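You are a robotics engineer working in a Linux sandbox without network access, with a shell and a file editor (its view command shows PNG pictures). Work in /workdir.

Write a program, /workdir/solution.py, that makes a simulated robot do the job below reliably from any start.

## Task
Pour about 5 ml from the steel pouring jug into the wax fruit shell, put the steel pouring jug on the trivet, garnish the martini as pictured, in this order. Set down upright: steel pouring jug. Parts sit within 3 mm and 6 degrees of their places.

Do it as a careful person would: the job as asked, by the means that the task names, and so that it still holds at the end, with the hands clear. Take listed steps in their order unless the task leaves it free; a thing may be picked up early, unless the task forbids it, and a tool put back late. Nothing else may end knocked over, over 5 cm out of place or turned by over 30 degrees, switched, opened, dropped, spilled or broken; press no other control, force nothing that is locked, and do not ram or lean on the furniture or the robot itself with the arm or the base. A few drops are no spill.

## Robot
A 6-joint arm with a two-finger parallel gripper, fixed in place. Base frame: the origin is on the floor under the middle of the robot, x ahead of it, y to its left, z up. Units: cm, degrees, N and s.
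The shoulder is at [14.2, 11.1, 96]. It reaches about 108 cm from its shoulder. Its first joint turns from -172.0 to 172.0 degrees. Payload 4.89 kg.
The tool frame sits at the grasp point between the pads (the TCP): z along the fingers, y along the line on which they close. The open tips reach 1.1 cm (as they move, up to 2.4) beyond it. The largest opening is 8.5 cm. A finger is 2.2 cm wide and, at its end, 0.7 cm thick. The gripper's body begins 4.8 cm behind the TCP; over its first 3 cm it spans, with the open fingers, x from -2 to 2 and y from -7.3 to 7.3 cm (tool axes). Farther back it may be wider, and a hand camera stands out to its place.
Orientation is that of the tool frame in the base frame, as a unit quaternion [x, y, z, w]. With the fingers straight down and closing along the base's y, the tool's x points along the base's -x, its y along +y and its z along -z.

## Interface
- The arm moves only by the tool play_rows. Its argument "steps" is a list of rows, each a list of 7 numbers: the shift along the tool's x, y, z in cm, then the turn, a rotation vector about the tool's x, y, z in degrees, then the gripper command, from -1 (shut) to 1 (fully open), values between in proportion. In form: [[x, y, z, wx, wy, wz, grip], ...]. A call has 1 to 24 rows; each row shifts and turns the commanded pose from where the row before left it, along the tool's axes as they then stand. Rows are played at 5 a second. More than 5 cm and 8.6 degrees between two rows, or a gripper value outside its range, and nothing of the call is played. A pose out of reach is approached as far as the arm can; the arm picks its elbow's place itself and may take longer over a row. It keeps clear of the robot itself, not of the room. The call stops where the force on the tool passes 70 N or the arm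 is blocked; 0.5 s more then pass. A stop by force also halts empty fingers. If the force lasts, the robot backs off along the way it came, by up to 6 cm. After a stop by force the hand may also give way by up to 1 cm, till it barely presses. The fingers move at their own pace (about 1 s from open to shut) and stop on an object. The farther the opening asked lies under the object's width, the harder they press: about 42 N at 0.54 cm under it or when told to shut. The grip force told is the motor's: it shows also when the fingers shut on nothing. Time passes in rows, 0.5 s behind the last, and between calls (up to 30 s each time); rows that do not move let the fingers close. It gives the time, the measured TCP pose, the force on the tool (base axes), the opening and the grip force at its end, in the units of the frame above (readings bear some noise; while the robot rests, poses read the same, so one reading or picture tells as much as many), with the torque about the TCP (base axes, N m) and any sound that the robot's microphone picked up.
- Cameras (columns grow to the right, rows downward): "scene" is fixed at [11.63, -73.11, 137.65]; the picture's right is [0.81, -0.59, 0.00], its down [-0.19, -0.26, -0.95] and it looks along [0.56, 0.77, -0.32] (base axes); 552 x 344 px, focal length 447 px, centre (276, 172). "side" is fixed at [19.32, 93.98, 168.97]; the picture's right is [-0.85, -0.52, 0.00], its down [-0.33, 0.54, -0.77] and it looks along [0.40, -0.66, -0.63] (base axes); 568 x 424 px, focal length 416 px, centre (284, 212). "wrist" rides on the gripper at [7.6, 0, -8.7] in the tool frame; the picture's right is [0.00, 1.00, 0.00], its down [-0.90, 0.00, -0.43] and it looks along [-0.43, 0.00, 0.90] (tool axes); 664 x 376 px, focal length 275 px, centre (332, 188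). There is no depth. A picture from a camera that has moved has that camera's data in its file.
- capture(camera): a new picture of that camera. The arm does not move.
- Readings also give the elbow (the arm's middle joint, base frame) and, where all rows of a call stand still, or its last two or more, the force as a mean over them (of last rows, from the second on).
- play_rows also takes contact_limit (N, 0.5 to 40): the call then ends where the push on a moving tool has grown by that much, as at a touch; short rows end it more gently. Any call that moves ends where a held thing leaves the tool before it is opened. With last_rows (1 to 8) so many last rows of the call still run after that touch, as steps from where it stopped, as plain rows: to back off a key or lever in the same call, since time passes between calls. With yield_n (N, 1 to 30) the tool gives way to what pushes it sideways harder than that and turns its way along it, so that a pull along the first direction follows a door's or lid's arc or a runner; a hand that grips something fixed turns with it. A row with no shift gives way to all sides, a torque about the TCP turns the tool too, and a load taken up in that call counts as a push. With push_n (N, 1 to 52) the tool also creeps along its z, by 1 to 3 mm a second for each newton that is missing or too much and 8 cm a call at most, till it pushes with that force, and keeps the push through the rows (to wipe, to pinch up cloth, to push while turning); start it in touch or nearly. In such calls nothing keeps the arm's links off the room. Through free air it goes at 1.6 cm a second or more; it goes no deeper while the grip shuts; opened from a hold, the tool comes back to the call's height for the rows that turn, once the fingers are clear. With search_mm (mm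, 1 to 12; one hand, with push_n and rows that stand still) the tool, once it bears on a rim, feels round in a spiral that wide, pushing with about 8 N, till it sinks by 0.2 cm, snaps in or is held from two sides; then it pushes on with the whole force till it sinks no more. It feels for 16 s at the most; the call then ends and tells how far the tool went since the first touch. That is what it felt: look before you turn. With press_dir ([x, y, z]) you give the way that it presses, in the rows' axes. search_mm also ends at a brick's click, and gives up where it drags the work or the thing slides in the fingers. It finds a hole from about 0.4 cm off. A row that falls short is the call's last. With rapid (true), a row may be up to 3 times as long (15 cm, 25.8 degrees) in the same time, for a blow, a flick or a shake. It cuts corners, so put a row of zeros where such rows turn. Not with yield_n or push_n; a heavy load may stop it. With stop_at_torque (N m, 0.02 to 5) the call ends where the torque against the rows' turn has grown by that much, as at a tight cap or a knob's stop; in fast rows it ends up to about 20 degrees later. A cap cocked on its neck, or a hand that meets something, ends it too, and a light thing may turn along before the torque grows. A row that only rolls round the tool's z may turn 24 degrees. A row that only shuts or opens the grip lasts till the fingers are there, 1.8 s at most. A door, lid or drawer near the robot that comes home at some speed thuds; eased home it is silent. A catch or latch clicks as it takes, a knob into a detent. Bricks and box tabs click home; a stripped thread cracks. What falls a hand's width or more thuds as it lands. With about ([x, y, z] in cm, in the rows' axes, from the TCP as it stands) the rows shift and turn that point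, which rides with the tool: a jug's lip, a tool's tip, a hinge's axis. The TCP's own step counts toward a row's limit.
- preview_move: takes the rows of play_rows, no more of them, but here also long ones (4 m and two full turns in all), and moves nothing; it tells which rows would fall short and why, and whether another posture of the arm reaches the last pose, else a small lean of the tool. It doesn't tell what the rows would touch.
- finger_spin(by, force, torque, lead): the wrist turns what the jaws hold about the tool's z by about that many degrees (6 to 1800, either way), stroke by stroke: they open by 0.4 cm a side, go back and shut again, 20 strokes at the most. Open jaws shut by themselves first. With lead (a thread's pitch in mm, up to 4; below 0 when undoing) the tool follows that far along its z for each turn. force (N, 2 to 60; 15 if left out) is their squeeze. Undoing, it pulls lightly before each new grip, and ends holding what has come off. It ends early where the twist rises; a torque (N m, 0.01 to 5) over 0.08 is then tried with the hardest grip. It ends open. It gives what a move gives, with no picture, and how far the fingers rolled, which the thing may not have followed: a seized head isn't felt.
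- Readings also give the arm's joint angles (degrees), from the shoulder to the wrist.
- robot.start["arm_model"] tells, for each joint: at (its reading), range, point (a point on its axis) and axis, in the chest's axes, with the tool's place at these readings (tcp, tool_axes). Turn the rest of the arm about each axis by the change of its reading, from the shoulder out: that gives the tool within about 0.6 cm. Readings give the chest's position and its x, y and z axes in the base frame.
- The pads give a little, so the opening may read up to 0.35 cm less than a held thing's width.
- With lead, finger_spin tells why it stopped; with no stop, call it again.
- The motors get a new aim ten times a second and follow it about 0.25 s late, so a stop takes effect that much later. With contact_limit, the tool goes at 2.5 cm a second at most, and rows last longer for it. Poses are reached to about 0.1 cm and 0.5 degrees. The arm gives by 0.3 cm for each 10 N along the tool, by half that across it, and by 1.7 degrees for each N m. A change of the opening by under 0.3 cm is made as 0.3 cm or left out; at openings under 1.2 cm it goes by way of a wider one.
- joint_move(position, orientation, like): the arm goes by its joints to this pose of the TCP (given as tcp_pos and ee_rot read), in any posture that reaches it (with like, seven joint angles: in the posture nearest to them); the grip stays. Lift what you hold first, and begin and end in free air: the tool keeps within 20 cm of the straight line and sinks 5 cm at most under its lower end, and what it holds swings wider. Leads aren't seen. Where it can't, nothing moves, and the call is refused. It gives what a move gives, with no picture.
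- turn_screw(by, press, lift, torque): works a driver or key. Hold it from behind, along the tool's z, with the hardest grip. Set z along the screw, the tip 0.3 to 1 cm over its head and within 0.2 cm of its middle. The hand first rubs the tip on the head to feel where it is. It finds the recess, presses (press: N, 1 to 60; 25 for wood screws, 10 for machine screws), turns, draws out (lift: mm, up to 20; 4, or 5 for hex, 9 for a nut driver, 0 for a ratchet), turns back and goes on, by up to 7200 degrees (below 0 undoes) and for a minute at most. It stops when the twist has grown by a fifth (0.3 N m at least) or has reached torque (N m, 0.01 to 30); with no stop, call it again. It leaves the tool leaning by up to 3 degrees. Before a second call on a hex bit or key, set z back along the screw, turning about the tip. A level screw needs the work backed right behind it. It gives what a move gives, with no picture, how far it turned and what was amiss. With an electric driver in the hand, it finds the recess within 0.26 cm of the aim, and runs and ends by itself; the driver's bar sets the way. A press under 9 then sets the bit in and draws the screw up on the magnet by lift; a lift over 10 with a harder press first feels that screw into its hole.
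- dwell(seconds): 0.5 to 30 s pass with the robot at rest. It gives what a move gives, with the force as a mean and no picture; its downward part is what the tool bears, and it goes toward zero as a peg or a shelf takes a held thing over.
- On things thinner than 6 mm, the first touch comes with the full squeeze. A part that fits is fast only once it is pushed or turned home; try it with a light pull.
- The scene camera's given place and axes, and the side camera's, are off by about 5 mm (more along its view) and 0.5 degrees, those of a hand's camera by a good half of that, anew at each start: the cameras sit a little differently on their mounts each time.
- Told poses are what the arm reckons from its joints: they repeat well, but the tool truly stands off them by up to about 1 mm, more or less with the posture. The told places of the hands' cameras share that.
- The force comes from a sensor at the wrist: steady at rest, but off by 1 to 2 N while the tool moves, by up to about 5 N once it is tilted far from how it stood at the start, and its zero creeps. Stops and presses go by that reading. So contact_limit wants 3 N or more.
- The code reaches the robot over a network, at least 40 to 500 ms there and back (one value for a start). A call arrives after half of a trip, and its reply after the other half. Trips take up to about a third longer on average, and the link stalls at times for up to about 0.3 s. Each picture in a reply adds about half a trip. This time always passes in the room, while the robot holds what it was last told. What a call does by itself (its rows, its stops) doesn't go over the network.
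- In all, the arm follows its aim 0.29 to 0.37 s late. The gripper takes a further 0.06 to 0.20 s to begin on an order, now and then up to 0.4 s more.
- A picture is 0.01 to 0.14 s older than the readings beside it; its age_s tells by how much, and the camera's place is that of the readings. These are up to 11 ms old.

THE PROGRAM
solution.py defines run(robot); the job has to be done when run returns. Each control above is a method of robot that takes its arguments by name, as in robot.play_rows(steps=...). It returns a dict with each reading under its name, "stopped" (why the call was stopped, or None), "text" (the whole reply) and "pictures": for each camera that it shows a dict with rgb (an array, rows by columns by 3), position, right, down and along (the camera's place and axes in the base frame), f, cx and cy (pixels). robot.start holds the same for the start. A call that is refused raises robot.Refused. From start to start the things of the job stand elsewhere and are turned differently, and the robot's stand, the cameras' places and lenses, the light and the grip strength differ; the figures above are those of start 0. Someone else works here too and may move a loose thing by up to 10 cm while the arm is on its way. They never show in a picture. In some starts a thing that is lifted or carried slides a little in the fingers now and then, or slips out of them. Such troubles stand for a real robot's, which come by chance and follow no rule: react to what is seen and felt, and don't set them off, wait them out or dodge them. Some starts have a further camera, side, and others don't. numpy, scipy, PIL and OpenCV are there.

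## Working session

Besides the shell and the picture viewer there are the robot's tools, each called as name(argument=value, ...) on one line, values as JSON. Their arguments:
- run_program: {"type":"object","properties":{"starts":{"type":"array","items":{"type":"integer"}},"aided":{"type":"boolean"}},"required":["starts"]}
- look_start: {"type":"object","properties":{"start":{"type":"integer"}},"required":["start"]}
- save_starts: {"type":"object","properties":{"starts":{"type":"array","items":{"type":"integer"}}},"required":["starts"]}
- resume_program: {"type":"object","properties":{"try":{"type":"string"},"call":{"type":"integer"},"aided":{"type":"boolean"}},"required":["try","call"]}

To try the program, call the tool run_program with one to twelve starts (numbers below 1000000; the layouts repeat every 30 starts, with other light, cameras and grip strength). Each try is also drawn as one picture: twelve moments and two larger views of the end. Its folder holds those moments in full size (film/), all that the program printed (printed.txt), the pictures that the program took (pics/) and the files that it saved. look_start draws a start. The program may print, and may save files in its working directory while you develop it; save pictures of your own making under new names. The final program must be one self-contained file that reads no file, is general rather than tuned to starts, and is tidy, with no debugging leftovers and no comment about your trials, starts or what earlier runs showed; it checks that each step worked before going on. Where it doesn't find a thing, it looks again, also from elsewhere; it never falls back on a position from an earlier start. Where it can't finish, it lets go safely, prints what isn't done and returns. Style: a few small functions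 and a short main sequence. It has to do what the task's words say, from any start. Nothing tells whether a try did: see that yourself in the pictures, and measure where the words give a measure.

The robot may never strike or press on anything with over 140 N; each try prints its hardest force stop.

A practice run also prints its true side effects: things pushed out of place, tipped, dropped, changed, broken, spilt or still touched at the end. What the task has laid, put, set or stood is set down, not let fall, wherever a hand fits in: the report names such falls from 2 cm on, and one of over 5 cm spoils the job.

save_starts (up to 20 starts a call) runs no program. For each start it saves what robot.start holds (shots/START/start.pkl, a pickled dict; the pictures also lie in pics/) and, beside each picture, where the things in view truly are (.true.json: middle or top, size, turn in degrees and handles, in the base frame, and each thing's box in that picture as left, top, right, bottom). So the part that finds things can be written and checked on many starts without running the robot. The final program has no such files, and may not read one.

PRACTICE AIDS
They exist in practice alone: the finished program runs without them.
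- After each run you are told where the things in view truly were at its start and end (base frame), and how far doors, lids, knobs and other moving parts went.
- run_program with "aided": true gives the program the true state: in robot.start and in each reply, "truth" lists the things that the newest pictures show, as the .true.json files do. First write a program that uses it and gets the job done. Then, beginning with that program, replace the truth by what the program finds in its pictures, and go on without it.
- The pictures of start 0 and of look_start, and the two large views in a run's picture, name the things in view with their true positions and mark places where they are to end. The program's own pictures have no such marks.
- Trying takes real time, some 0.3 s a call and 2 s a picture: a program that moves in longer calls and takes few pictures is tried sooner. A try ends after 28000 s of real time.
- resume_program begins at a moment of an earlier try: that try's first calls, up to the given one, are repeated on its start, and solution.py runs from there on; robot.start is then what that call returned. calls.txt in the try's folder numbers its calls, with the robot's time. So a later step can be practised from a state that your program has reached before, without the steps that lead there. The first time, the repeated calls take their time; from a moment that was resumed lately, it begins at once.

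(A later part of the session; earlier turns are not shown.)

```bash
cd /workdir; cat src/30_things.py src/40_hand.py src/50_find.py
```

```text
# ---------------------------------------------------------------- the things, each in a frame at the middle of its foot

@dataclass(eq=False)
class Thing:
    name: str
    solids: list                # slabs and cones that cover it
    middle: tuple = (0, 0, 0)   # the point to look at
    looks: list = ()            # (shade, convex pieces) pairs
    side_looks: list = ()       # the same when it lies or is seen from the side, where they differ
    held_looks: list = ()       # the same when it is in the hand
    yaws: list = (0,)           # the turns that tell its upright poses apart
    falls: list = ()            # the ways it lies when it has fallen over
    rolls: list = (0,)          # the turns about its y that leave it the same
    slack: tuple = (0, 0, 5)    # how freely it tilts and turns when upright
    play: tuple = ()            # how freely it then shifts and turns between the pads
    sunk: float = 0.            # how much of its foot a slot may hide
    size: float = 2.            # about half its width
    grips: list = ()            # (cost, tool pose, width)
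    margin: float = .08         # how clear of other things the fingers must stay
    seat: "Seat" = None         # where it belongs
    seated: bool = False
    place: np.ndarray = None    # its pose in the room or, once seated, on its base
    home: np.ndarray = None     # its pose in the slot it was first taken from
    sure: bool = False          # whether a close look has borne the pose out

    @property
    def pose(self):
        return self.seat.base.pose @ self.place if self.seated else self.place

    @pose.setter
    def pose(self, T):
        self.place = inv(self.seat.base.pose) @ T if self.seated else T

    def mark_seated(self, seated):
        T, self.seated = self.pose, seated
        self.pose = T

    def centre(self):
        return apply(self.pose, self.middle)

    def pieces(self):
        return [skin([solid])[:, :3] for solid in self.solids]


@dataclass
class Seat:
    base: Thing
    mouth: np.ndarray       # a thing's pose on the base as it begins to enter
    depth: float
    period: int = 15        # the turn after which it sits the same
    askew: float = 0.       # the cost of setting it down at other turns; 0 if it doesn't go in then
    look: tuple = ()        # the shade and the outline of a close-fitting hole, on the base
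    radius: float = 0.      # half the length of a long or wide foot that goes into it
    lean: np.ndarray = None  # how the thing leans as it is let go, if not upright

    def pose(self, yaw=0., height=0.):
        """The thing's pose at a height over its seat."""
        return self.base.pose @ self.mouth @ turn(Z, yaw) @ shift(z=height - self.depth) @ (np.eye(4) if self.lean is None else self.lean)

    def yaws(self):
        misses = {yaw: abs(wrap(yaw, self.period)) for yaw in ALL_ROUND}
        return [(self.askew * (miss > 0) * (1 + miss / 90), yaw) for yaw, miss in misses.items() if self.askew or not miss]


def grips(point, width, azimuths, leans, *depths, ideal=0.):
    """Ways to hold a thing with the finger tips a depth beyond a point, deep ones preferred; a positive lean raises the camera."""
    return [(abs(lean - ideal) / 40 + 3 * (max(depths) - depth),
             pose(point) @ turn(Z, azimuth) @ FINGERS_DOWN @ turn(Y, lean) @ shift(z=depth - tip_reach(width)), width)
            for azimuth in azimuths for lean in leans for depth in depths]


def flat_grips(height, width, azimuth, thickness, leans=(45, 60)):
    """Ways to pinch up a thing that lies flat, with one corner of the pads at a height up its side."""
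    return [(3 + 5 * short + 2 * (lean == 90), shift(z=height) @ turn(Z, azimuth + half_turn) @ shift(side * (short - thickness / 2)) @
             FINGERS_DOWN @ turn(Y, side * lean) @ shift(-.79 * side, 0, -tip_reach(width)), width)
            for half_turn in (0, 180) for side in (1, -1) for lean in leans for short in (-.03, .04, .11, .18, .25)]


def petals(count, foot, reach, top):
    oval = ring(1, n=14)
    along = (1 + oval[:, 0]) / 2
    petal = np.c_[.1 + (reach - .1) * along, .54 * oval[:, 1], foot + (top - foot) * along]
    return [apply(turn(Z, 360 / count * k), petal) for k in range(count)]


def swirl_lobes():
    profile = (1.53, 0), (1.7, .3), (1.66, .85), (1.18, 1.38), (.3, 2), (0, 2), (0, 0)
    lobe = np.array([apply(turn(Z, angle - 13 * z), [radius * share, 0, z])
                     for radius, z in profile for angle, share in ((-22.5, .83), (-8, .96), (0, 1), (8, .96), (22.5, .83))])
    return [apply(turn(Z, 45 * k), lobe) for k in range(8)]


def uneven_ring(radii, z):
    return ring(np.interp(np.linspace(0, len(radii), 48, endpoint=False), range(len(radii)), radii, period=len(radii)), z)


def rounded_plate(half_x, half_y, radius, z):
    corner = ring(radius, z, n=24)
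    return corner + np.sign(corner[:, :2].round(6)) @ [[half_x - radius, 0, 0], [0, half_y - radius, 0]]


ALL_ROUND = range(0, 360, 15)
LIP = np.array([6., 0, 15.5])
BOARD_TOP, GARNISH_TOP, MARTINI_TOP, TRIVET_TOP, WICK_TOP = 1.8, 1.4, 15.9, 1.8, 8.4
JUG_RIM = "steel", [np.vstack([ring(5.2, 15.5, n=96), LIP + [0, .33, 0], LIP - [0, .33, 0]])]
MARTINI_FOOT = [("light", [ring(3.41, .22, n=64)]), ("±light", [lathe((3.7, 0), (3.7, .16), n=64)])]
MARTINI_BOWL = [("yellow", [lathe((.55, 9), (3.9, 13.95))]), ("_grey", [lathe((3.9, 13.95), (4.7, MARTINI_TOP - .1))])]
SIGN_PLATE = "black", [block((-2.5, 2.5), (-.15, .15), (0, 4))]
SIGN_SLOT = "dark", [block((4.88, 10.14), (-4.4, -3.98), [BOARD_TOP - .09])]
STRAW_HOLE = "dark", [ring(.38, MARTINI_TOP - .04, (-1.2, 2.8), 16)]
LIME_SLOT = "dark", [block((-2.88, -2.12), (-2.47, .47), [MARTINI_TOP - .04])]
STRAW_BANDS = [lathe((.285, low), (.285, high), n=12) for low, high in zip([.06, *np.arange(1.3, 8)], [*np.arange(.7, 7), 7.94])]
SHELL_WALL = np.array([2.1, 2.04, 2, 2.1, 2.07, 2.22, 2.23, 2.05, 2.15, 2.16, 2.17, 2.11, 2.15, 2.17, 2.17, 2.13])
SHELL_MOUTH = np.array([1.47, 1.47, 1.42, 1.42, 1.47, 1.42, 1.26, 1.5, 1.43, 1.35, 1.34, 1.35, 1.35, 1.41, 1.41, 1.45])

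jug = Thing(
    "steel pouring jug", [cone(5.2, 5.2, 0, 15.5), cone(.5, 1.4, 12.5, 15.5, (4.6, 0)), slab(2.3, 1.2, 3.2, 14.3, (-7.4, 0))], (0, 0, 15.5),
    [JUG_RIM, ("±steel", [np.array([[x, y, z] for x, z in ((-5.6, 13.8), (-7.4, 14.25), (-8.9, 13)) for y in (-1.2, 1.2)])])],
    held_looks=[JUG_RIM, ("yellow", [ring(4.95, .9)])], yaws=range(0, 360, 6), play=(.15, .05, .1, 1, 1.5, 2), size=6,
    grips=[grip for side in (1, -1) for grip in grips(apply(turn(Z, side * 133), (5.1, 0, 13.8)), .6, [side * 223], [30], 1.9)])
shell = Thing(
    "wax fruit shell", [cone(1.7, 2.2, 0, 2.1)], (0, 0, 2),
    [("grey", [np.vstack([uneven_ring(SHELL_WALL * share, z) for share, z in ((.75, .2), (.91, .8), (1, 1.5), (1, 1.98))])]),
     ("dark", [uneven_ring(SHELL_MOUTH, 2.07)])],
    yaws=range(0, 360, 20), grips=grips((0, 0, 1.5), 4.2, ALL_ROUND, (0, -10, 10), .3))
trivet = Thing("trivet", [cone(9, 9, 0, TRIVET_TOP)], (0, 0, TRIVET_TOP), [("steel", [lathe((8.9, .9), (8.9, TRIVET_TOP))])], slack=(0, 0, 0), size=9)
board = Thing(
    "serving board", [slab(12, 7, 0, BOARD_TOP)], (0, 0, BOARD_TOP),
    [("±brown", [rounded_plate(12, 7, 1.5, BOARD_TOP - .07)]), ("dark", [ring(.24, BOARD_TOP - .09, (.82, -4.03), 16)]), SIGN_SLOT],
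    yaws=range(0, 360, 4), size=10)
martini = Thing(
    "martini candle",
    [cone(3.7, 3.7, 0, .4), cone(.4, .4, 0, 9), cone(.7, 3.8, 8.7, 13.5), cone(3.8, 4.85, 13.5, 16.4), cone(.1, .1, 16, 17.1)], (0, 0, 14),
    [("light", [ring(4.5, MARTINI_TOP)]), LIME_SLOT, STRAW_HOLE, ("±dark", [ring(1.6, MARTINI_TOP - .04, (2.4, 0))]),
     ("_yellow", [lathe((.7, 9), (3.87, 13.8))])],
    MARTINI_BOWL, MARTINI_FOOT, range(0, 360, 10), [turn(Y, 86)], play=(.03, .02, .03, .2, 1, .2), size=5,
    grips=grips((0, 0, 6), .76, ALL_ROUND, (-56, -62, -68, 70, 80, 90), 1.5, ideal=-64))
shot = Thing(
    "shot glass candle", [cone(1.85, 2.15, 0, 5.75), cone(.1, .1, 5.7, WICK_TOP)], (0, 0, 4.5),
    [("pink", [ring(2.06, 5.7)]), ("_pink", [lathe((1.78, .84), (2.04, 5.4))]), ("mint", [lathe((.105, 5.9), (.105, WICK_TOP - .04), n=8)])],
    [("pink", [lathe((1.78, .84), (2.08, 5.7))])],
    falls=[turn(Y, 86)], slack=(.3, .3, 0), size=2.5,
    grips=grips((0, 0, 4.6), 4.2, ALL_ROUND, (0, -20, 20, -45, 45, -60, 60, 72, 82), 1.1, .5) +
    grips((0, 0, 3.3), 4.05, (0, 15, 165, 180, 195, 345), (-45, 45, -60, 60, 72), 1.1, .5))
swirl = Thing(
    "wax cream swirl", [cone(1.6, 1.6, 0, .9), cone(1.6, .3, .9, 2)], (0, 0, 1), [("pale", swirl_lobes()), ("dark", [ring(.17, 1.92, n=12)])],
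    yaws=(0, 15, 30), falls=[turn(Y, 35) @ turn(Z, roll) for roll in (0, 22)], grips=grips((0, 0, .6), 3.3, ALL_ROUND, (0, -10, 10, -20, 20, -35, 35, -50, 50), .35, .1))
blossom = Thing(
    "wax jasmine blossom", [cone(.17, .17, 0, 2.6), cone(.4, 1.8, 2.6, 3.4), cone(1.8, 1.3, 3.4, 4)], (0, 0, 3),
    [("grey", petals(6, 2.7, 1.86, 3.45) + [lathe((.2, 2.85), (1.08, 3.8), n=12)]), ("_green", [lathe((.1, 0), (.16, .12), (.16, 2.55), n=12)]),
     ("yellow", [lathe((.37, 3.15), (.18, 3.6), n=12)])],
    yaws=range(0, 60, 15), falls=[turn(Y, tilt) @ turn(Z, roll) for tilt in (43, 65) for roll in (0, 30)], slack=(3, 3, 8), sunk=1.1,
    grips=grips((0, 0, 3.45), 3.5, ALL_ROUND, range(-60, 61, 15), .8, .5, ideal=-20))
sign = Thing(
    "name sign", [slab(2.5, .15, 0, 4)], (0, 0, 2.5), [SIGN_PLATE],
    [SIGN_PLATE, ("light", [block((-2.1, 2.1), [.15], (2.93, 3.43))]), ("yellow", [block((-1.85, 1.85), [.15], (1.6, 2.33))])],
    yaws=range(0, 180, 12), falls=[turn(X, 90)], slack=(2, 2, 5), sunk=1., size=2.5, margin=-.03,
    grips=grips((0, 0, 2.8), .3, (0, 180), (0, -15, 15, -30, 30), .7) + flat_grips(3.1, 5., 90, .3, (45, 60, 90)))
lime = Thing(
    "wax lime slice", [slab(1.7, .3, 0, 3.4)], (0, 0, 1.7),
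    [("green", [apply(shift(z=1.7) @ turn(X, 90), lathe((1.68, -.2), (1.68, .2), (1.45, -.36), (1.45, .36)))])],
    yaws=range(0, 180, 15), falls=[turn(X, 90)], rolls=ALL_ROUND, slack=(2, 0, 5), sunk=.7, margin=0.,
    grips=grips((0, 0, 2.3), .6, (0, 180), (0, -15, 15, -30, 30), .6) + flat_grips(2.2, 3.4, 90, .6))
straw = Thing(
    "striped wax straw", [cone(.3, .3, 0, 8)], (0, 0, 4),
    [("red", STRAW_BANDS[1::2]), ("red", STRAW_BANDS[::2])], [("red", STRAW_BANDS), ("red", STRAW_BANDS[::7]), ("violet", [np.vstack(STRAW_BANDS)])],
    falls=[turn(Y, 90)], rolls=(0, 180), slack=(3, 3, 0), sunk=1.2, margin=0.,
    grips=grips((0, 0, 6.2), .6, ALL_ROUND, (0, -20, -45, 15), 1.4, ideal=-15) + flat_grips(5.5, .6, 0, .6))
garnish_board = Thing(
    "garnish board", [slab(12, 12, 0, GARNISH_TOP)], (0, 0, GARNISH_TOP), [("straw", [rounded_plate(12, 12, 1, GARNISH_TOP)])],
    yaws=range(0, 90, 4), size=12)
leaflet = Thing(
    "leaflet", [slab(7 - .22 * z, 21.2, z, z + 3, (7 + .22 * z, 0)) for z in range(0, 27, 3)], (1, 0, 2),
    [("pale", [apply(turn(Y, 24), block([0], (-21, 21), (0, 29.7)))])], yaws=range(-12, 13, 2), size=12)
workshop = Thing(  # the fittings round the work, from the trivet's place
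    "workshop", [slab(13, 20, 0, 14, (11, -33)), slab(40, 20, 0, 3, (0, -30)), slab(10, 20, 0, 24, (24, -15)), slab(10, 99, 0, 80, (42, 50)),
                 slab(7.5, 1.8, 0, 1.6, (.4, 32)), slab(11, 9, 0, 3, (1.5, 108)), slab(20, 20, 0, 16, (24, 137)), slab(20, 20, 0, 6, (9, 147))])

jug.seat = Seat(trivet, shift(z=TRIVET_TOP), 0)
martini.seat = Seat(board, shift(-6, 1.2, BOARD_TOP), .58, 360, 3, ("dark", [ring(3.8, BOARD_TOP - .15, (-6, 1.2), 64)]), 3.7)
shot.seat = Seat(board, shift(6, 3, BOARD_TOP), .7, look=("dark", [ring(1.9, BOARD_TOP - .15, (6, 3))]), radius=1.8)
swirl.seat = Seat(shot, shift(z=WICK_TOP), 2.8)
blossom.seat = Seat(board, shift(.82, -4.03, BOARD_TOP), 1.2, 60, .3, ("dark", [ring(.29, BOARD_TOP, (.82, -4.03), 16)]))
sign.seat = Seat(board, shift(7.51, -4.19, BOARD_TOP), 1., 180, look=SIGN_SLOT, radius=2.5)
straw.seat = Seat(martini, shift(-1.2, 2.8, MARTINI_TOP), 1.9, look=STRAW_HOLE)
lime.seat = Seat(martini, shift(-2.5, -1, MARTINI_TOP) @ turn(Z, 90), .7, 180, look=LIME_SLOT)
shell.seat = Seat(martini, shift(2.4, 0, MARTINI_TOP), .3, 360, .2)
GARNISH = [martini, shot, swirl, blossom, sign, straw, lime, shell]
LOOSE = [jug, *GARNISH]
THINGS = LOOSE + [board, trivet, garnish_board, leaflet, workshop]
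UNSEEN = [(shift(130, 0, TABLE), [slab(105, 200, 0, 19)])]    # where the tall things may be till they are found


def space(*without):
    """What the arm must keep clear of."""
    return Space(placed(*without) + UNSEEN)


def placed(*without):
    return [(thing.pose, thing.solids) for thing in THINGS if thing.pose is not None and thing not in without]


def rested(thing, T):
    """A pose of a thing, raised or lowered onto what it would rest on there."""
    if tilt_of(T) > 15:
        lowest = apply(T, np.vstack(thing.pieces()))[:, 2].min()
        return shift(z=np.clip(lowest, TABLE - .2, TABLE + BOARD_TOP) - lowest) @ T
    level, foot = TABLE, np.array([[T[0, 3], T[1, 3], TABLE + .5, 0]])
    for base, top in ((garnish_board, GARNISH_TOP - thing.sunk), (board, BOARD_TOP), (trivet, TRIVET_TOP)) if thing.seat else ():
        if base.pose is not None and Space([(base.pose, base.solids)], 0).gap(foot) == 0:
            level = TABLE + top
    if thing.seat and thing.seat.base.pose is not None and np.linalg.norm((thing.seat.pose() - T)[:2, 3]) < 1.2:
        level = thing.seat.pose()[2, 3]
    return shift(z=level - T[2, 3]) @ T


# ---------------------------------------------------------------- moving and looking

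class Trouble(Exception):
    """A step did not work."""


class Arm:
    """The robot, with what it holds (held), that thing's pose in the tool frame (hold) and the tool pose that took it (taken)."""

    def __init__(self, robot):
        self.robot, self.asked, self.mount = robot, FULL_OPEN, MOUNT
        self.held = self.hold = self.taken = None
        self.note(robot.start)
        self.aim = self.tool
        self.picture_offset = pose((self.tool - told_tool(robot.start["pictures"]["wrist"]))[:3, 3])

    def note(self, reading):
        self.reading, self.opening = reading, float(np.clip(reading["opening"], 0, FULL_OPEN))
        self.tool = pose(reading["tcp_pos"], Rotation.from_quat(reading["ee_rot"]).as_matrix())

    def play(self, path, **options):
        """Follow a list of poses. Tells whether the arm came through without a stop."""
        for part in (path[i:i + 24] for i in range(0, len(path), 24)):
            rows = [[*map(float, step_of(inv(a) @ b)), self.asked / FULL_OPEN * 2 - 1] for a, b in zip([self.aim] + part, part)]
            self.note(self.robot.play_rows(steps=rows, **options))
            if self.reading["stopped"] or "out of reach" in self.reading["text"]:
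                self.aim = self.tool
                return False
            lag = step_of(inv(part[-1]) @ self.tool)
            self.aim = part[-1] @ nudge(lag / 4 / max(1, np.linalg.norm(lag[:3])))
        return True

    def move(self, T, pace=1., **options):
        return self.play(line(self.aim, T, pace, eased=True), **options)

    def grip(self, opening):
        self.asked = float(np.clip(opening, 0, FULL_OPEN))
        self.play([self.aim])

    def grips(self):
        return self.reading["gripper_force"] > 8 and self.opening > max(.1, self.asked + .1)

    def look(self):
        picture = self.robot.capture(camera="wrist")["pictures"]["wrist"]
        view = View(picture, self.picture_offset @ told_tool(picture), self.opening, self.mount)
        view.held, view.hold = self.held, self.hold
        return view

    def load(self):
        return carried(self.hold, skin(self.held.solids)) if self.held else np.zeros((0, 4))

    def travel(self, T, pace=1.):
        """Go to a pose by a way that is clear."""
        legs = route(self.aim, T, self.opening, self.load(), space(self.held), pace)
        if legs is None:
            raise Trouble("no clear way for the arm")
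        if not all(self.play(part) for part in (legs if self.held else [sum(legs, [])])):
            raise Trouble("the arm was held up on its way")


def raised(T, back, height):
    """A pose drawn back and lifted, and brought nearer if it is out of easy reach then."""
    T = T @ shift(z=-back)
    T, inward = shift(z=max(0, height - T[2, 3])) @ T, unit((SHOULDER - apply(T, -HAND * Z)) * [1, 1, 0])
    options = (pose(inward * way) @ T for way in range(0, 30, 2))
    return next((P for P in options if joints(P) is not None and joints(P)[2] > 28), T)


def detours(A, B, leg, tilting):
    """Lists of poses from A to B: plain ones first, then ones found by growing random ways out from both ends."""
    yield [A, B]
    for height, back in itertools.product((0, 101, 106, 112, 118), (0, 5, 11)):
        yield [A, raised(A, back, height), raised(B, back, height), B]
    dice, trees = np.random.default_rng(0), ([[A]], [[B]])
    for side in (0, 1) * 500:
        way, size = trees[side][int(len(trees[side]) * dice.random() ** .6)], dice.choice((2, 5, 9))
        twist = turn(dice.normal(size=3) * (tilting, tilting, 3) * size)
        T = pose(way[-1][:3, 3] + dice.normal((-.2, 0, .5 * (way[-1][2, 3] < 118)), 1) * size, (twist @ way[-1])[:3, :3])
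        if leg(way[-1], T) is not None:
            trees[side].append(way + [T])
            other = min(trees[1 - side], key=lambda other: apart(other[-1], T) @ (1, .3))
            yield (way + [T] + other[::-1])[::1 - 2 * side]


def route(A, B, opening, load, obstacles, pace):
    """Legs (lists of poses) of a clear way from A to B, or None."""
    ends, known = [obstacles.room(T, opening, load) - .15 for T in (A, B)], {}

    def clear(T):
        need = min(1.2, *(end + np.linalg.norm((T - P)[:3, 3]) / 12 for end, P in zip(ends, (A, B))))
        return obstacles.room(T, opening, load) > max(need, -5)

    def leg(a, b):
        key = a.tobytes() + b.tobytes()
        if key not in known:
            turns = (0, 360, -360) if effort(a, b) > .3 else (0,)
            known[key] = next((line(a, b, pace, extra, eased=len(load) > 0) * int(apart(a, b).max() > .01)
                               for extra in turns if all(map(clear, line(a, b, .6, extra)[::-1]))), None)
        return known[key]

    for way in detours(A, B, leg, len(load) == 0):
        if all(leg(a, b) is not None for a, b in itertools.pairwise(way)):
            legs = []
            while len(way) > 1:
                skip = next(k for k in range(len(way) - 1, 0, -1) if leg(way[0], way[k]) is not None)
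                legs, way = legs + [leg(way[0], way[skip])], way[skip:]
            return legs


def viewpoints(arm, centre, distance, bearings, subject=None, azimuths=range(0, 360, 30)):
    """Clear tool poses of one orientation that show a point at the given places in the picture (degrees right and down)."""
    obstacles, load, screens = space(arm.held), arm.load(), Space(placed(arm.held, subject, workshop))
    eyes = -apply(MOUNT, unit(np.c_[np.tan(np.radians(bearings)), np.ones(len(bearings))])[:, None] * (distance + np.c_[[0, 3, 7, 12, 20]]))
    options = []
    for azimuth, lean, sway in itertools.product(azimuths, (0, -20, 20, -40, 40), (0, -20, 20, -35, 35)):
        facing = pose(centre) @ turn(Z, azimuth) @ FINGERS_DOWN @ turn(Y, lean) @ turn(X, sway)
        cameras = apply(facing, eyes[:, 0] + MOUNT[:3, 3])
        hidden = np.mean([screens.gap(balls(centre + 2.5 * unit(camera - centre), camera, .8)) < 0 for camera in cameras])
        cost = 3 * effort(arm.aim, facing @ pose(eyes[0, 0])) + (abs(lean) + abs(sway)) / 50 + 4 * hidden
        options += [(cost + 1.3 * k, [facing @ pose(eye) for eye in eyes[:, k]]) for k in range(5)]
    for _, poses in sorted(options, key=lambda option: option[0]):
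        if all(obstacles.room(T, arm.opening, load) > 1.2 for T in poses):
            return poses
    raise Trouble("no place to look from")


def views_from(arm, poses, pace=1.):
    views = []
    for T in poses:
        arm.travel(T, pace)
        views.append(arm.look())
    return views


def views_on_arrival(arm, T, pace=1.):
    """Go to a pose, looking from both sides of it on the way and from the pose itself."""
    obstacles, load = space(arm.held), arm.load()
    sides = sorted((shift(z=1.5) @ T @ shift(-2, side) for side in (-6, 6)), key=lambda P: apart(arm.aim, P)[0])
    return views_from(arm, [P for P in sides if obstacles.room(P, arm.opening, load) > .8] + [T], pace)


# ---------------------------------------------------------------- finding things

CLOSE, WIDE = ((-26, -7), (0, -21), (26, -7)), ((-20, -14), (0, -4), (20, -14))
LEAST_SUPPORT = .33
ROW = {jug: 18, shell: 35, board: 55, garnish_board: 82}    # about how far along the table from the trivet to search first


def ways_to_rest(thing):
    """Upright and fallen: the looks, the turns, the axes along which it may be off and the slack in height, tilt and turn."""
    upright = thing.looks, [turn(Z, yaw) for yaw in thing.yaws], (X, Y), (0, *thing.slack)
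    turns = [turn(Z, heading) @ fall for fall in thing.falls for heading in range(0, 360, 15)]
    return [upright] + [(thing.side_looks or thing.looks, turns, (X, Y, Z), (.4, 6, 6, 8 * (thing not in (martini, shot, straw))))] * bool(turns)


def unhidden(views, thing, T):
    """The views without what hides a thing at a pose: other things in front of it, and the slot it stands in."""
    centre = apply(T, thing.middle)
    for view in views:
        depth, view = apply(inv(view.camera), centre)[2] + (thing.size > 8) * 30, copy.copy(view)
        view.floor = T[2, 3] + max(thing.sunk, thing.seat.depth * (T[2, 3] > TABLE + 5)) + .15 if thing.sunk and tilt_of(T) < 15 else 0.
        for other in LOOSE:
            P = view.tool @ view.hold if other is view.held else other.pose
            if other is not thing and P is not None:
                pieces = [(piece, apply(inv(view.camera) @ P, piece)[:, 2]) for piece in other.pieces() if apply(P, piece)[:, 2].max() > centre[2]]
                view = view.behind(P, [piece for piece, depths in pieces if depths.min() > .5 and depths.mean() < depth])
        yield view


def fit(thing, centre, views, step):
    """The support and the pose of the best fit of a thing near a point, in any of its ways to rest."""
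    found = []
    for fallen, (looks, turns, axes, slack) in enumerate(ways_to_rest(thing)):
        poses = [rested(thing, pose(centre) @ R @ inv(pose(thing.middle))) for R in turns]
        shown, offsets = list(unhidden(views, thing, poses[0])), lattice(step * (3.1 if fallen else 6.1), step, axes)
        for _, T in best([scan(looks, T, shown, offsets, 3) for T in poses], 3):
            support, T = refine(looks, rested(thing, T), shown, [.4, .4, *slack], (7, 5, 4, 3, 2, 2))
            found.append((support * (1 if not fallen else .95 if tilt_of(T) > 15 else .7), T))
    return best(found)[0]


def refit(thing, views, turning=True, more_looks=()):
    """The corrected pose of a thing that should not have moved."""
    looks, _, axes, slack = ways_to_rest(thing)[-1 if tilt_of(thing.pose) > 15 else 0]
    if thing.side_looks and apply(inv(thing.pose), views[-1].camera[:3, 3])[2] < thing.middle[2] + 3:
        looks, turning = thing.side_looks, len(axes) > 2
    views, looks = list(unhidden(views, thing, thing.pose)), [*looks, *more_looks]
    guess = scan(looks, thing.pose, views, lattice(.46, .15, axes), 2)[1]
    support, T = refine(looks, guess, views, np.multiply([.5, .5, *slack], [.4] * 3 + [.4 * turning] * 3))
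    log("refit", thing.name, support, step_of(inv(thing.pose) @ T), len(views))
    if support < LEAST_SUPPORT * .7:
        thing.sure = False
        raise Trouble(f"the {thing.name} is not where it was")
    return T


def sweep(thing, views, middle, reach, count=5):
    """The supports and poses of the likeliest finds of a thing round a point, on the table or on a board."""
    step, blur = (.4, 2) if thing.size < 4 else (.7, 3) if thing.size < 8 else (1, 4)
    offsets = np.vstack([lattice(7, step) + height * Z for height in ((.2, 1.4) if thing in GARNISH else (0,))])
    found, kept, others = [], [], Space(placed(thing, board, garnish_board, trivet), 0)
    for looks, turns, _, _ in ways_to_rest(thing):
        poses = [R @ inv(pose(thing.middle)) for R in turns[::2 if len(turns) < 30 else 3]]
        poses = [shift(z=TABLE - apply(T, np.vstack(thing.pieces()))[:, 2].min()) @ T for T in poses]
        for place in middle * [1, 1, 0] + lattice(reach, 9.8):
            found += best([scan(looks, pose(place) @ T, views, offsets, blur) for T in poses], 2)
    for _, T in best(found, len(found)):
        centre = apply(T, thing.middle)
        new = all(np.linalg.norm(centre - apply(P, thing.middle)) > 2.5 for _, P in kept)
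        if new and len(kept) < count and others.gap(np.r_[centre, 0][None]) > .5:
            kept.append(fit(thing, centre, views, max(.39, step * .8)))
    log("sweep", thing.name, *[np.r_[s, apply(T, thing.middle)] for s, T in best(kept, 2)])
    return [(support, T) for support, T in best(kept, count) if support > LEAST_SUPPORT]


def inspect(arm, thing, T):
    """Look closely at a pose where a thing may be, and take its true one if it is there. Gives the views then."""
    centre, distance = apply(T, thing.middle), 11 + 2.1 * thing.size
    views = views_from(arm, viewpoints(arm, centre, distance, CLOSE, thing))
    support, found = fit(thing, centre, views, distance / 45)
    if tilt_of(found) > 15:
        support, found = best([(support, found), fit(thing, apply(found, thing.middle), views, distance / 45)])[0]
    log("inspect", thing.name, support, found[:3, 3] - T[:3, 3], tilt_of(found))
    thing.sure = support > LEAST_SUPPORT
    if thing.sure:
        thing.pose = found
        return views


def along_table(y):
    return apply(trivet.pose, (-21, y, 0))


def locate(arm, thing):
    """Get a close fix on a thing, searching round its last place and then the whole work area if need be. Gives the close views."""
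    last = along_table(ROW.get(thing, ROW[garnish_board])) if thing.pose is None else np.r_[thing.centre()[:2], TABLE]
    views = thing.pose is not None and inspect(arm, thing, thing.pose)
    row = sorted(map(along_table, range(0, 120, 22)), key=lambda spot: np.linalg.norm(spot - last))
    spots = iter([last, *(last + lattice(11, 11)[[0, 4, 1, 3]]), *row])
    while not views:
        spot = next(spots, None)
        if spot is None:
            raise Trouble(f"the {thing.name} was not found")
        wide = views_from(arm, viewpoints(arm, spot, 26 + 2 * thing.size, WIDE))
        for _, T in sweep(thing, wide, spot, 15, 4)[:2]:
            views = views or inspect(arm, thing, T)
    return views


def spot(thing, views, middle, reach):
    """Take the best find of a thing in some views, if there is a good one."""
    thing.pose = next((T for _, T in sweep(thing, views, middle, reach)), thing.pose)


def remount(arm, views, mount):
    arm.mount = mount
    for view in views:
        view.remount(mount)


def set_by_pads(arm, views):
    remount(arm, views, nudge(np.median([step_of(mount_by_pads(view) @ inv(MOUNT)) for view in views], 0)) @ MOUNT)


def calibrate(arm):
    """Find how the camera is turned on the hand, from views of the serving board from three sides."""
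    locate(arm, board)
    views = [view for azimuth in (330, 90, 210)
             for view in views_from(arm, viewpoints(arm, board.centre(), 24, CLOSE[::2], board, (azimuth, azimuth + 30)))]
    views = list(unhidden(views, board, board.pose))
    support, board.pose = refine(board.looks, board.pose, views, [.3, .3, 0, 0, 0, 2], (6, 4, 3, 3, 2, 2, 2), [.003] * 3 + [.5] * 3)
    log("calibrated", support, step_of(views[0].mount @ inv(MOUNT)))
    if support < LEAST_SUPPORT * 1.15:
        raise Trouble(f"the {board.name} is not where it was")
    arm.mount = views[0].mount


def find_trivet(arm):
    """Find the trivet at the right end of the table, and with it the fittings round the work. Gives the views."""
    views = []
    for x, y in (52, -18), (52, -34), (58, -4), (58, -46):
        views += views_from(arm, [shift(x, y, 127) @ FINGERS_DOWN @ turn(Y, -10)])
        set_by_pads(arm, views)
        for support, T in sweep(trivet, views, np.array([76, -28, 0]), 30)[:1] if len(views) > 1 else ():
            if support > .6:
                trivet.pose, workshop.pose, leaflet.pose = T, T, T @ shift(-4, 63)
                return views
    raise Trouble(f"the {trivet.name} was not found")


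def survey(arm):
    """Find everything, from far and then from nearer."""
    views = find_trivet(arm)[:1] + [views_from(arm, viewpoints(arm, along_table(y), 46, [(0, -10)]))[0] for y in (15, 42, 68, 94)]
    set_by_pads(arm, views)
    spot(leaflet, views, leaflet.centre(), 10)
    for thing in jug, garnish_board, board, shell:
        spot(thing, views, along_table(ROW[thing]), 15)
    if garnish_board.pose is None:
        locate(arm, garnish_board)
    middle = garnish_board.centre()
    views = views[3:] + [view for y in (-5, 9) for view in views_from(arm, viewpoints(arm, middle + y * Y, 36, WIDE[::2]))]
    for thing in martini, shot, lime, straw, sign, swirl, blossom:
        spot(thing, views, middle, 35 if thing is martini else 22)
    for thing in martini, jug:
        locate(arm, thing)
    UNSEEN.clear()
    for thing in GARNISH:
        if thing.pose is None:
            locate(arm, thing)
```

```bash
cd /workdir; cat src/60_place.py
```

```text
# ---------------------------------------------------------------- picking and placing

PADS = shift(z=.5)
PACE = {jug: .7, shell: .5, martini: .7}
NEARLY_HOME = .25
TRIES_ACROSS = np.outer((0, 0, 1, -1, 2, -2, 3, -3), .11 * Y)
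TRIES_ROUND = np.vstack([np.zeros((2, 3)), ring(.15, n=6), ring(.3, n=6) @ turn(Z, 30)[:3, :3]])
STEM = [("green", [lathe((.07, 0), (.13, .06), (.16, .16), (.16, 3), n=12)])]


def back_off(thing):
    return shift(z=-max(4., 1.3 * thing.size))


def gap_for(width):
    return width + (1.2 if width > 2 else 1.7)


def access(thing, *without):
    """A measure of how freely the hand gets at a thing by a grip: below 0 if it doesn't."""
    hard, soft = Space(placed(thing)), Space(placed(thing, board, garnish_board, *without), 0)

    def room(T, width):
        poses = T, T @ back_off(thing), shift(z=3) @ T
        if any(hard.room(P, opening) < thing.margin for P, opening in [(T, width), *((P, gap_for(width)) for P in poses)]):
            return -1.
        return min(soft.room(P, gap_for(width)) for P in poses)
    return room


def plan(arm, thing, seat):
    """The grip on a thing and its turn in a seat that suit the hand best, or None."""
    at_start, at_seat, options = access(thing), access(thing, seat.base), []
    for roll, (cost, grip, width) in itertools.product(thing.rolls if tilt_of(thing.pose) > 15 else [0], thing.grips):
        T = thing.pose @ pose(thing.middle) @ turn(Y, roll) @ inv(pose(thing.middle))
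        A = T @ grip
        room = at_start(A, width)
        for yaw_cost, yaw in seat.yaws() if room > 0 else ():
            way = effort(arm.aim, A) + 1.5 * effort(A, seat.pose(yaw) @ grip)
            options.append((cost + yaw_cost + way + 6 * abs(A[2, 1]), room, T, grip, width, yaw))
    choice, least = None, np.inf
    for cost, room, T, grip, width, yaw in sorted(options, key=lambda option: option[0]):
        if cost < least:
            room = min(room, at_seat(seat.pose(yaw, NEARLY_HOME * bool(seat.look)) @ grip, width), 1.5)
            if room > 0 and cost + 1.5 * (1.5 - room) < least:
                thing.pose, choice, least = T, (grip, width, yaw), cost + 1.5 * (1.5 - room)
    if choice: log("plan", thing.name, least, step_of(inv(FINGERS_DOWN) @ choice[0]), choice[1:])
    return choice


def withdraw(arm, thing, width):
    arm.grip(gap_for(width))
    arm.move(arm.aim @ back_off(thing), .4)


def pick(arm, thing, grip, width):
    arm.grip(gap_for(width))
    seen = refit(thing, views_on_arrival(arm, thing.pose @ grip @ back_off(thing)))
    if thing is not martini or tilt_of(seen) > 15:
        thing.pose = seen
    if arm.move(thing.pose @ grip, .4, contact_limit=6):
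        landing = step_of(inv(thing.pose @ grip) @ arm.tool)
        arm.grip(width - .6)
        log("gripped", thing.name, landing, arm.opening, arm.reading["gripper_force"], arm.reading["force"])
    if not (arm.grips() and -.6 < arm.opening - width < .5):
        withdraw(arm, thing, max(width, arm.opening) if arm.grips() else width)
        raise Trouble(f"the fingers missed the {thing.name}")
    thing.mark_seated(False)
    if thing.home is None and thing.sunk and tilt_of(thing.pose) < 15:
        thing.home = thing.pose
    arm.held, arm.hold, arm.taken = thing, inv(grip @ nudge(landing * [1, 0, 1, 0, 1, 0])), arm.aim
    if not arm.move(shift(z=thing.sunk + 2.5) @ arm.aim, .25):
        raise Trouble(f"the {thing.name} did not come up")
    log("lifted", arm.opening, arm.reading["gripper_force"], arm.reading["force"])
    fit_hold(arm, [arm.look()])


def fit_hold(arm, views):
    """See that the hand still holds its thing, and correct the pose of a heavy one: it may have slid or turned between the pads."""
    looks, near = moved(inv(PADS) @ arm.hold, arm.held.held_looks), [copy.copy(view) for view in views]
    support, T = 1., np.eye(4)
    for view in near:
        view.tool, view.floor = inv(PADS), -99.
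        view.remount(view.mount)
    if sum(len(uv) for *_, uv in edges(near[0], T, looks)) > 60:
        guesses = best([scan(looks, turn(Y, angle), near, lattice(.9, .1, (X, Z)), 1.5) for angle in range(-24, 25, 2)], 4)
        stay, *slid = (refine(looks, T, near, arm.held.play) for T in [T, *(T for _, T in guesses)])
        support, T = best([(stay[0] + .04, stay[1]), *slid])[0]
        log("hold", arm.held.name, stay[0], step_of(stay[1]), *([best(slid)[0][0], step_of(T)] if T is not stay[1] else []))
    if support < LEAST_SUPPORT * 1.3 or not arm.grips():
        raise Trouble(f"the {arm.held.name} has slipped in the fingers")
    arm.hold = PADS @ T @ inv(PADS) @ arm.hold
    for view in views:
        view.hold = arm.hold


def let_go(arm):
    thing, arm.held = arm.held, None
    thing.pose = arm.tool @ arm.hold if arm.grips() else rested(thing, pose(arm.tool[:3, 3]))
    withdraw(arm, thing, arm.opening)


def lower(arm, T, pace=.02, force=4):
    """Creep down to a pose, or a little past it, till something bears. Gives the height left."""
    arm.play(line(arm.aim, shift(z=-1) @ T, pace), contact_limit=force)
    return arm.tool[2, 3] - T[2, 3]


def steer(arm, *poses):
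    """Go gently from pose to pose, making up for the arm's lag at each, till something bears."""
    for T in poses:
        if not arm.move(T, .2, contact_limit=6):
            break
        log("steered", (arm.tool - T)[:3, 3])
        arm.aim = arm.tool


def sight_foot(arm, view):
    """Correct how the blossom, or a sign held by its edges, has swung between the pads."""
    T, pivot = view.tool @ arm.hold, shift(z=apply(inv(arm.hold), (tip_reach(arm.opening) - .6) * Z)[2])
    looks, slack, reach = arm.held.looks, [.02, .02, .03, 5, 5, 0], 8
    if arm.held is blossom:
        looks, slack, reach, view = STEM, [.05, .05, .1, 2, 2, 0], 12, view.behind(T, blossom.pieces()[1:])
    support, seen = refine(moved(inv(pivot), looks), T @ pivot, [view], slack, (reach, 8, 5, 3, 2, 2))
    log("stem", support, step_of(inv(T @ pivot) @ seen))
    if support > LEAST_SUPPORT:
        arm.hold = inv(view.tool) @ seen @ inv(pivot)


def sound(arm, seat, yaw, across):
    """Touch down beside a seat. That tells how high the held thing is, and a picture then shows it level with the hole."""
    T = seat.pose(yaw, seat.depth) @ inv(arm.hold)
    T = pose(across * np.copysign(.8, across @ (T @ arm.hold - T @ arm.mount)[:3, 3])) @ T
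    arm.move(shift(z=1) @ T, .25, contact_limit=6)
    height = lower(arm, T)
    arm.hold = inv(arm.tool) @ shift(z=-height) @ arm.tool @ arm.hold
    before, support = seat.base.pose, 0.
    view = arm.look()
    if arm.held.sunk:
        if arm.held is blossom or arm.opening > 4:
            sight_foot(arm, view)
        support, seat.base.pose = refine([seat.look], seat.base.pose, list(unhidden([view], seat.base, seat.base.pose)), [.1, .1, .03, 0, 0, 0], (4, 3, 2, 2))
    log("sounded", arm.held.name, height, support, (seat.base.pose - before)[:3, 3])
    arm.move(shift(z=.8) @ arm.aim, .25)


def heel_in(arm, seat, T, along):
    """Dip one end of a long or wide foot into its hole, push it to the wall there and right it. Gives the pose to lower it to, if it went in."""
    mouth, tilt, dip = shift(z=seat.depth) @ T, min(12, 32 / seat.radius), .6 * seat.depth

    def heeled(way, angle, ahead, height):
        edge = pose((mouth @ arm.hold)[:3, 3] + seat.radius * way)
        return pose(ahead * way + height * Z) @ edge @ turn(np.cross(Z, way), angle) @ inv(edge) @ mouth

    def room_for(way):
        P = heeled(way, tilt, -.5, -dip)
        return min(space(arm.held).room(P, arm.opening), space(arm.held, seat.base).room(P, arm.opening, arm.load()))
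    way = max((along, -along), key=lambda way: min(room_for(way), 1) + .1 * way @ T[:3, 2])
    log("heel", room_for(way), way @ T[:3, 2])
    steer(arm, heeled(way, tilt, -.5, .6), heeled(way, tilt, -.5, .3))
    note("hover", arm, heeled(way, tilt, -.5, .3), way, along)
    arm.play(line(arm.aim, heeled(way, tilt, -.5, -dip), .02), contact_limit=7)
    note("dip", arm, heeled(way, tilt, -.5, -dip), way, along)
    if arm.tool[2, 3] < heeled(way, tilt, 0, -.2)[2, 3]:
        arm.play(line(arm.aim, heeled(way, tilt, .4, -dip), .025), contact_limit=3)
        ahead = way @ (arm.tool - heeled(way, tilt, 0, -dip))[:3, 3]
        note("push", arm, heeled(way, tilt, 0, -dip), way, along)
        arm.move(heeled(way, 0, ahead + .05, -dip), .15, contact_limit=9)
        note("right", arm, heeled(way, 0, ahead, -dip), way, along)
        if apart(arm.tool, T)[1] < 2:
            arm.aim = arm.tool
            return shift(z=(T - arm.tool)[2, 3]) @ arm.tool


def enter(arm, seat, yaw, offset):
    """Lower the held thing into its seat, a little along and across from where that seems to be. Tells whether it went in."""
    across = unit((seat.pose(yaw) if seat.period == 180 else arm.aim)[:3, 1] * (1, 1, 0))
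    along = np.cross(across, Z)
    if seat.look:
        sound(arm, seat, yaw, across)
    T = pose(offset @ [along, across, Z]) @ seat.pose(yaw) @ inv(arm.hold)
    if not arm.grips() or space(arm.held).room(T, arm.opening) < -.15 - NEARLY_HOME:
        raise Trouble(f"the {arm.held.name} has slipped in the fingers")
    if seat.radius:
        T = heel_in(arm, seat, T, along)
    else:
        steer(arm, *(shift(z=seat.depth + above) @ T for above in ((.6, .3) if seat.look else (1.2, .8))))
    left = 9. if T is None else lower(arm, T, min(.012 + .008 * seat.depth, .025), 8 if seat.look else 4)
    log("lowered", arm.held.name, offset[:2], "left", left, (arm.tool - (arm.tool if T is None else T))[:2, 3], arm.reading["force"])
    return left < (NEARLY_HOME if seat.look else 1.2)


def line_up(arm, seat, yaw):
    """Bring the held thing over its seat, and look at both."""
    def tool(height):
        return seat.pose(yaw, height) @ inv(arm.hold)
    for _ in range(3):
        views = views_on_arrival(arm, tool(seat.depth + 2.5), PACE.get(arm.held, 1.))
        fit_hold(arm, views)
        if apart(arm.aim, tool(seat.depth + 2.5))[1] < 8 or space(arm.held).room(tool(0), arm.opening) < -.15 - NEARLY_HOME:
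            break
    if seat.depth:
        seat.base.pose = refit(seat.base, views, arm.held is not martini, [seat.look] * (arm.held is martini))


def insert(arm, seat, yaw):
    """Carry the held thing to a seat and leave it there, trying round the place if it lands on the rim."""
    for offset in TRIES_ACROSS if seat.radius or seat.period == 180 else TRIES_ROUND:
        line_up(arm, seat, yaw)
        if enter(arm, seat, yaw, offset):
            return let_go(arm)
        arm.move(shift(z=seat.depth + 1) @ arm.aim, .25)
    raise Trouble(f"the {arm.held.name} does not go in")


def put_back(arm):
    """Set down what the hand holds where it was taken from or, if there is no way there, right below."""
    if arm.held and arm.grips():
        lay = tilt_of(arm.held.pose) > 15
        with contextlib.suppress(Trouble):
            fit_hold(arm, [arm.look()])
        target = arm.taken if lay else arm.held.pose @ inv(arm.hold)
        with contextlib.suppress(Trouble):
            arm.travel(shift(z=arm.held.sunk + 2.5 + lay * arm.held.size) @ target, .5)
        lower(arm, shift(z=(target - arm.aim)[2, 3]) @ arm.aim, force=10 if lay else 4)
        arm.hold = inv(target) @ arm.held.pose
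    if arm.held:
        let_go(arm)


def is_seated(thing, views, most_tilt):
    seat = thing.seat
    thing.mark_seated(False)
    if np.linalg.norm(thing.centre() - apply(seat.pose(), thing.middle)) < 2:
        if seat.depth:
            seat.base.pose = refit(seat.base, views)
        D = inv(seat.pose()) @ thing.pose
        miss, askew = np.linalg.norm(apply(D, thing.middle) - thing.middle), abs(wrap(bearing(D[:, 0]), seat.period))
        log("seated", thing.name, apply(D, thing.middle) - thing.middle, tilt_of(D), wrap(bearing(D[:, 0]), seat.period))
        thing.mark_seated(miss < (.5 if seat.depth else 1.2) and tilt_of(D) < most_tilt and (seat.askew < 1 or askew < 3.5))
    return thing.seated


def free_seats(thing, lean=None, period=15):
    """Places on the freest parts of the table."""
    others = Space(placed(thing), 0)
    places = [(others.gap(np.r_[apply(trivet.pose, place + 3 * Z), 0][None]), place) for place in block((-27, -22), range(0, 40, 4), [0])]
    return [Seat(trivet, pose(place), 0, period, lean=lean) for _, place in best(places, 3)]


def ways_on(thing):
    """The seats to take a thing to next, best first. A fallen one may first be stood on the table (the squat swirl rights itself there),
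    go back into the slot it came from, or be laid with its top toward the robot."""
    seat, fallen = thing.seat, tilt_of(thing.pose) > 15
    if fallen and thing in (shot, swirl):
        yield from free_seats(thing, pose(Z * 1.6 * np.sin(np.radians(tilt_of(thing.pose))), thing.pose[:3, :3]) if thing is swirl else None)
    yield seat
    if fallen and thing.home is not None:
        slot = Thing("slot", [], seat.mouth[:3, 3], [seat.look], place=thing.home @ shift(z=thing.sunk) @ inv(seat.mouth))
        yield replace(seat, base=slot, depth=thing.sunk)
    if fallen and thing is not swirl:
        lying = turn(Z, 180 - bearing(thing.falls[0][:, 2])) @ thing.falls[0] @ inv(pose(thing.middle))
        yield from free_seats(thing, shift(z=-apply(lying, np.vstack(thing.pieces()))[:, 2].min()) @ lying, 360)


def transfer(arm, thing):
    """Take a thing to the best seat that it can be brought to in one grip."""
    for seat in ways_on(thing):
        if choice := plan(arm, thing, seat):
            grip, width, yaw = choice
            pick(arm, thing, grip, width)
            return insert(arm, seat, yaw)
    raise Trouble(f"no way to get hold of the {thing.name}")


def assemble(arm, thing):
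    """Bring a thing to its seat and see that it sits there."""
    if not thing.seat.base.sure:
        locate(arm, thing.seat.base)
    for tries_left in range(4, -1, -1):
        if is_seated(thing, locate(arm, thing), 4.3 if thing is blossom and tries_left > 1 else 8):
            return
        if tries_left:
            transfer(arm, thing)
    raise Trouble(f"the {thing.name} does not sit right")


def stand_up(arm, thing):
    """Stand a thing up if it has fallen over."""
    if tilt_of(thing.pose) > 15 and locate(arm, thing) and tilt_of(thing.pose) > 15:
        transfer(arm, thing)
```

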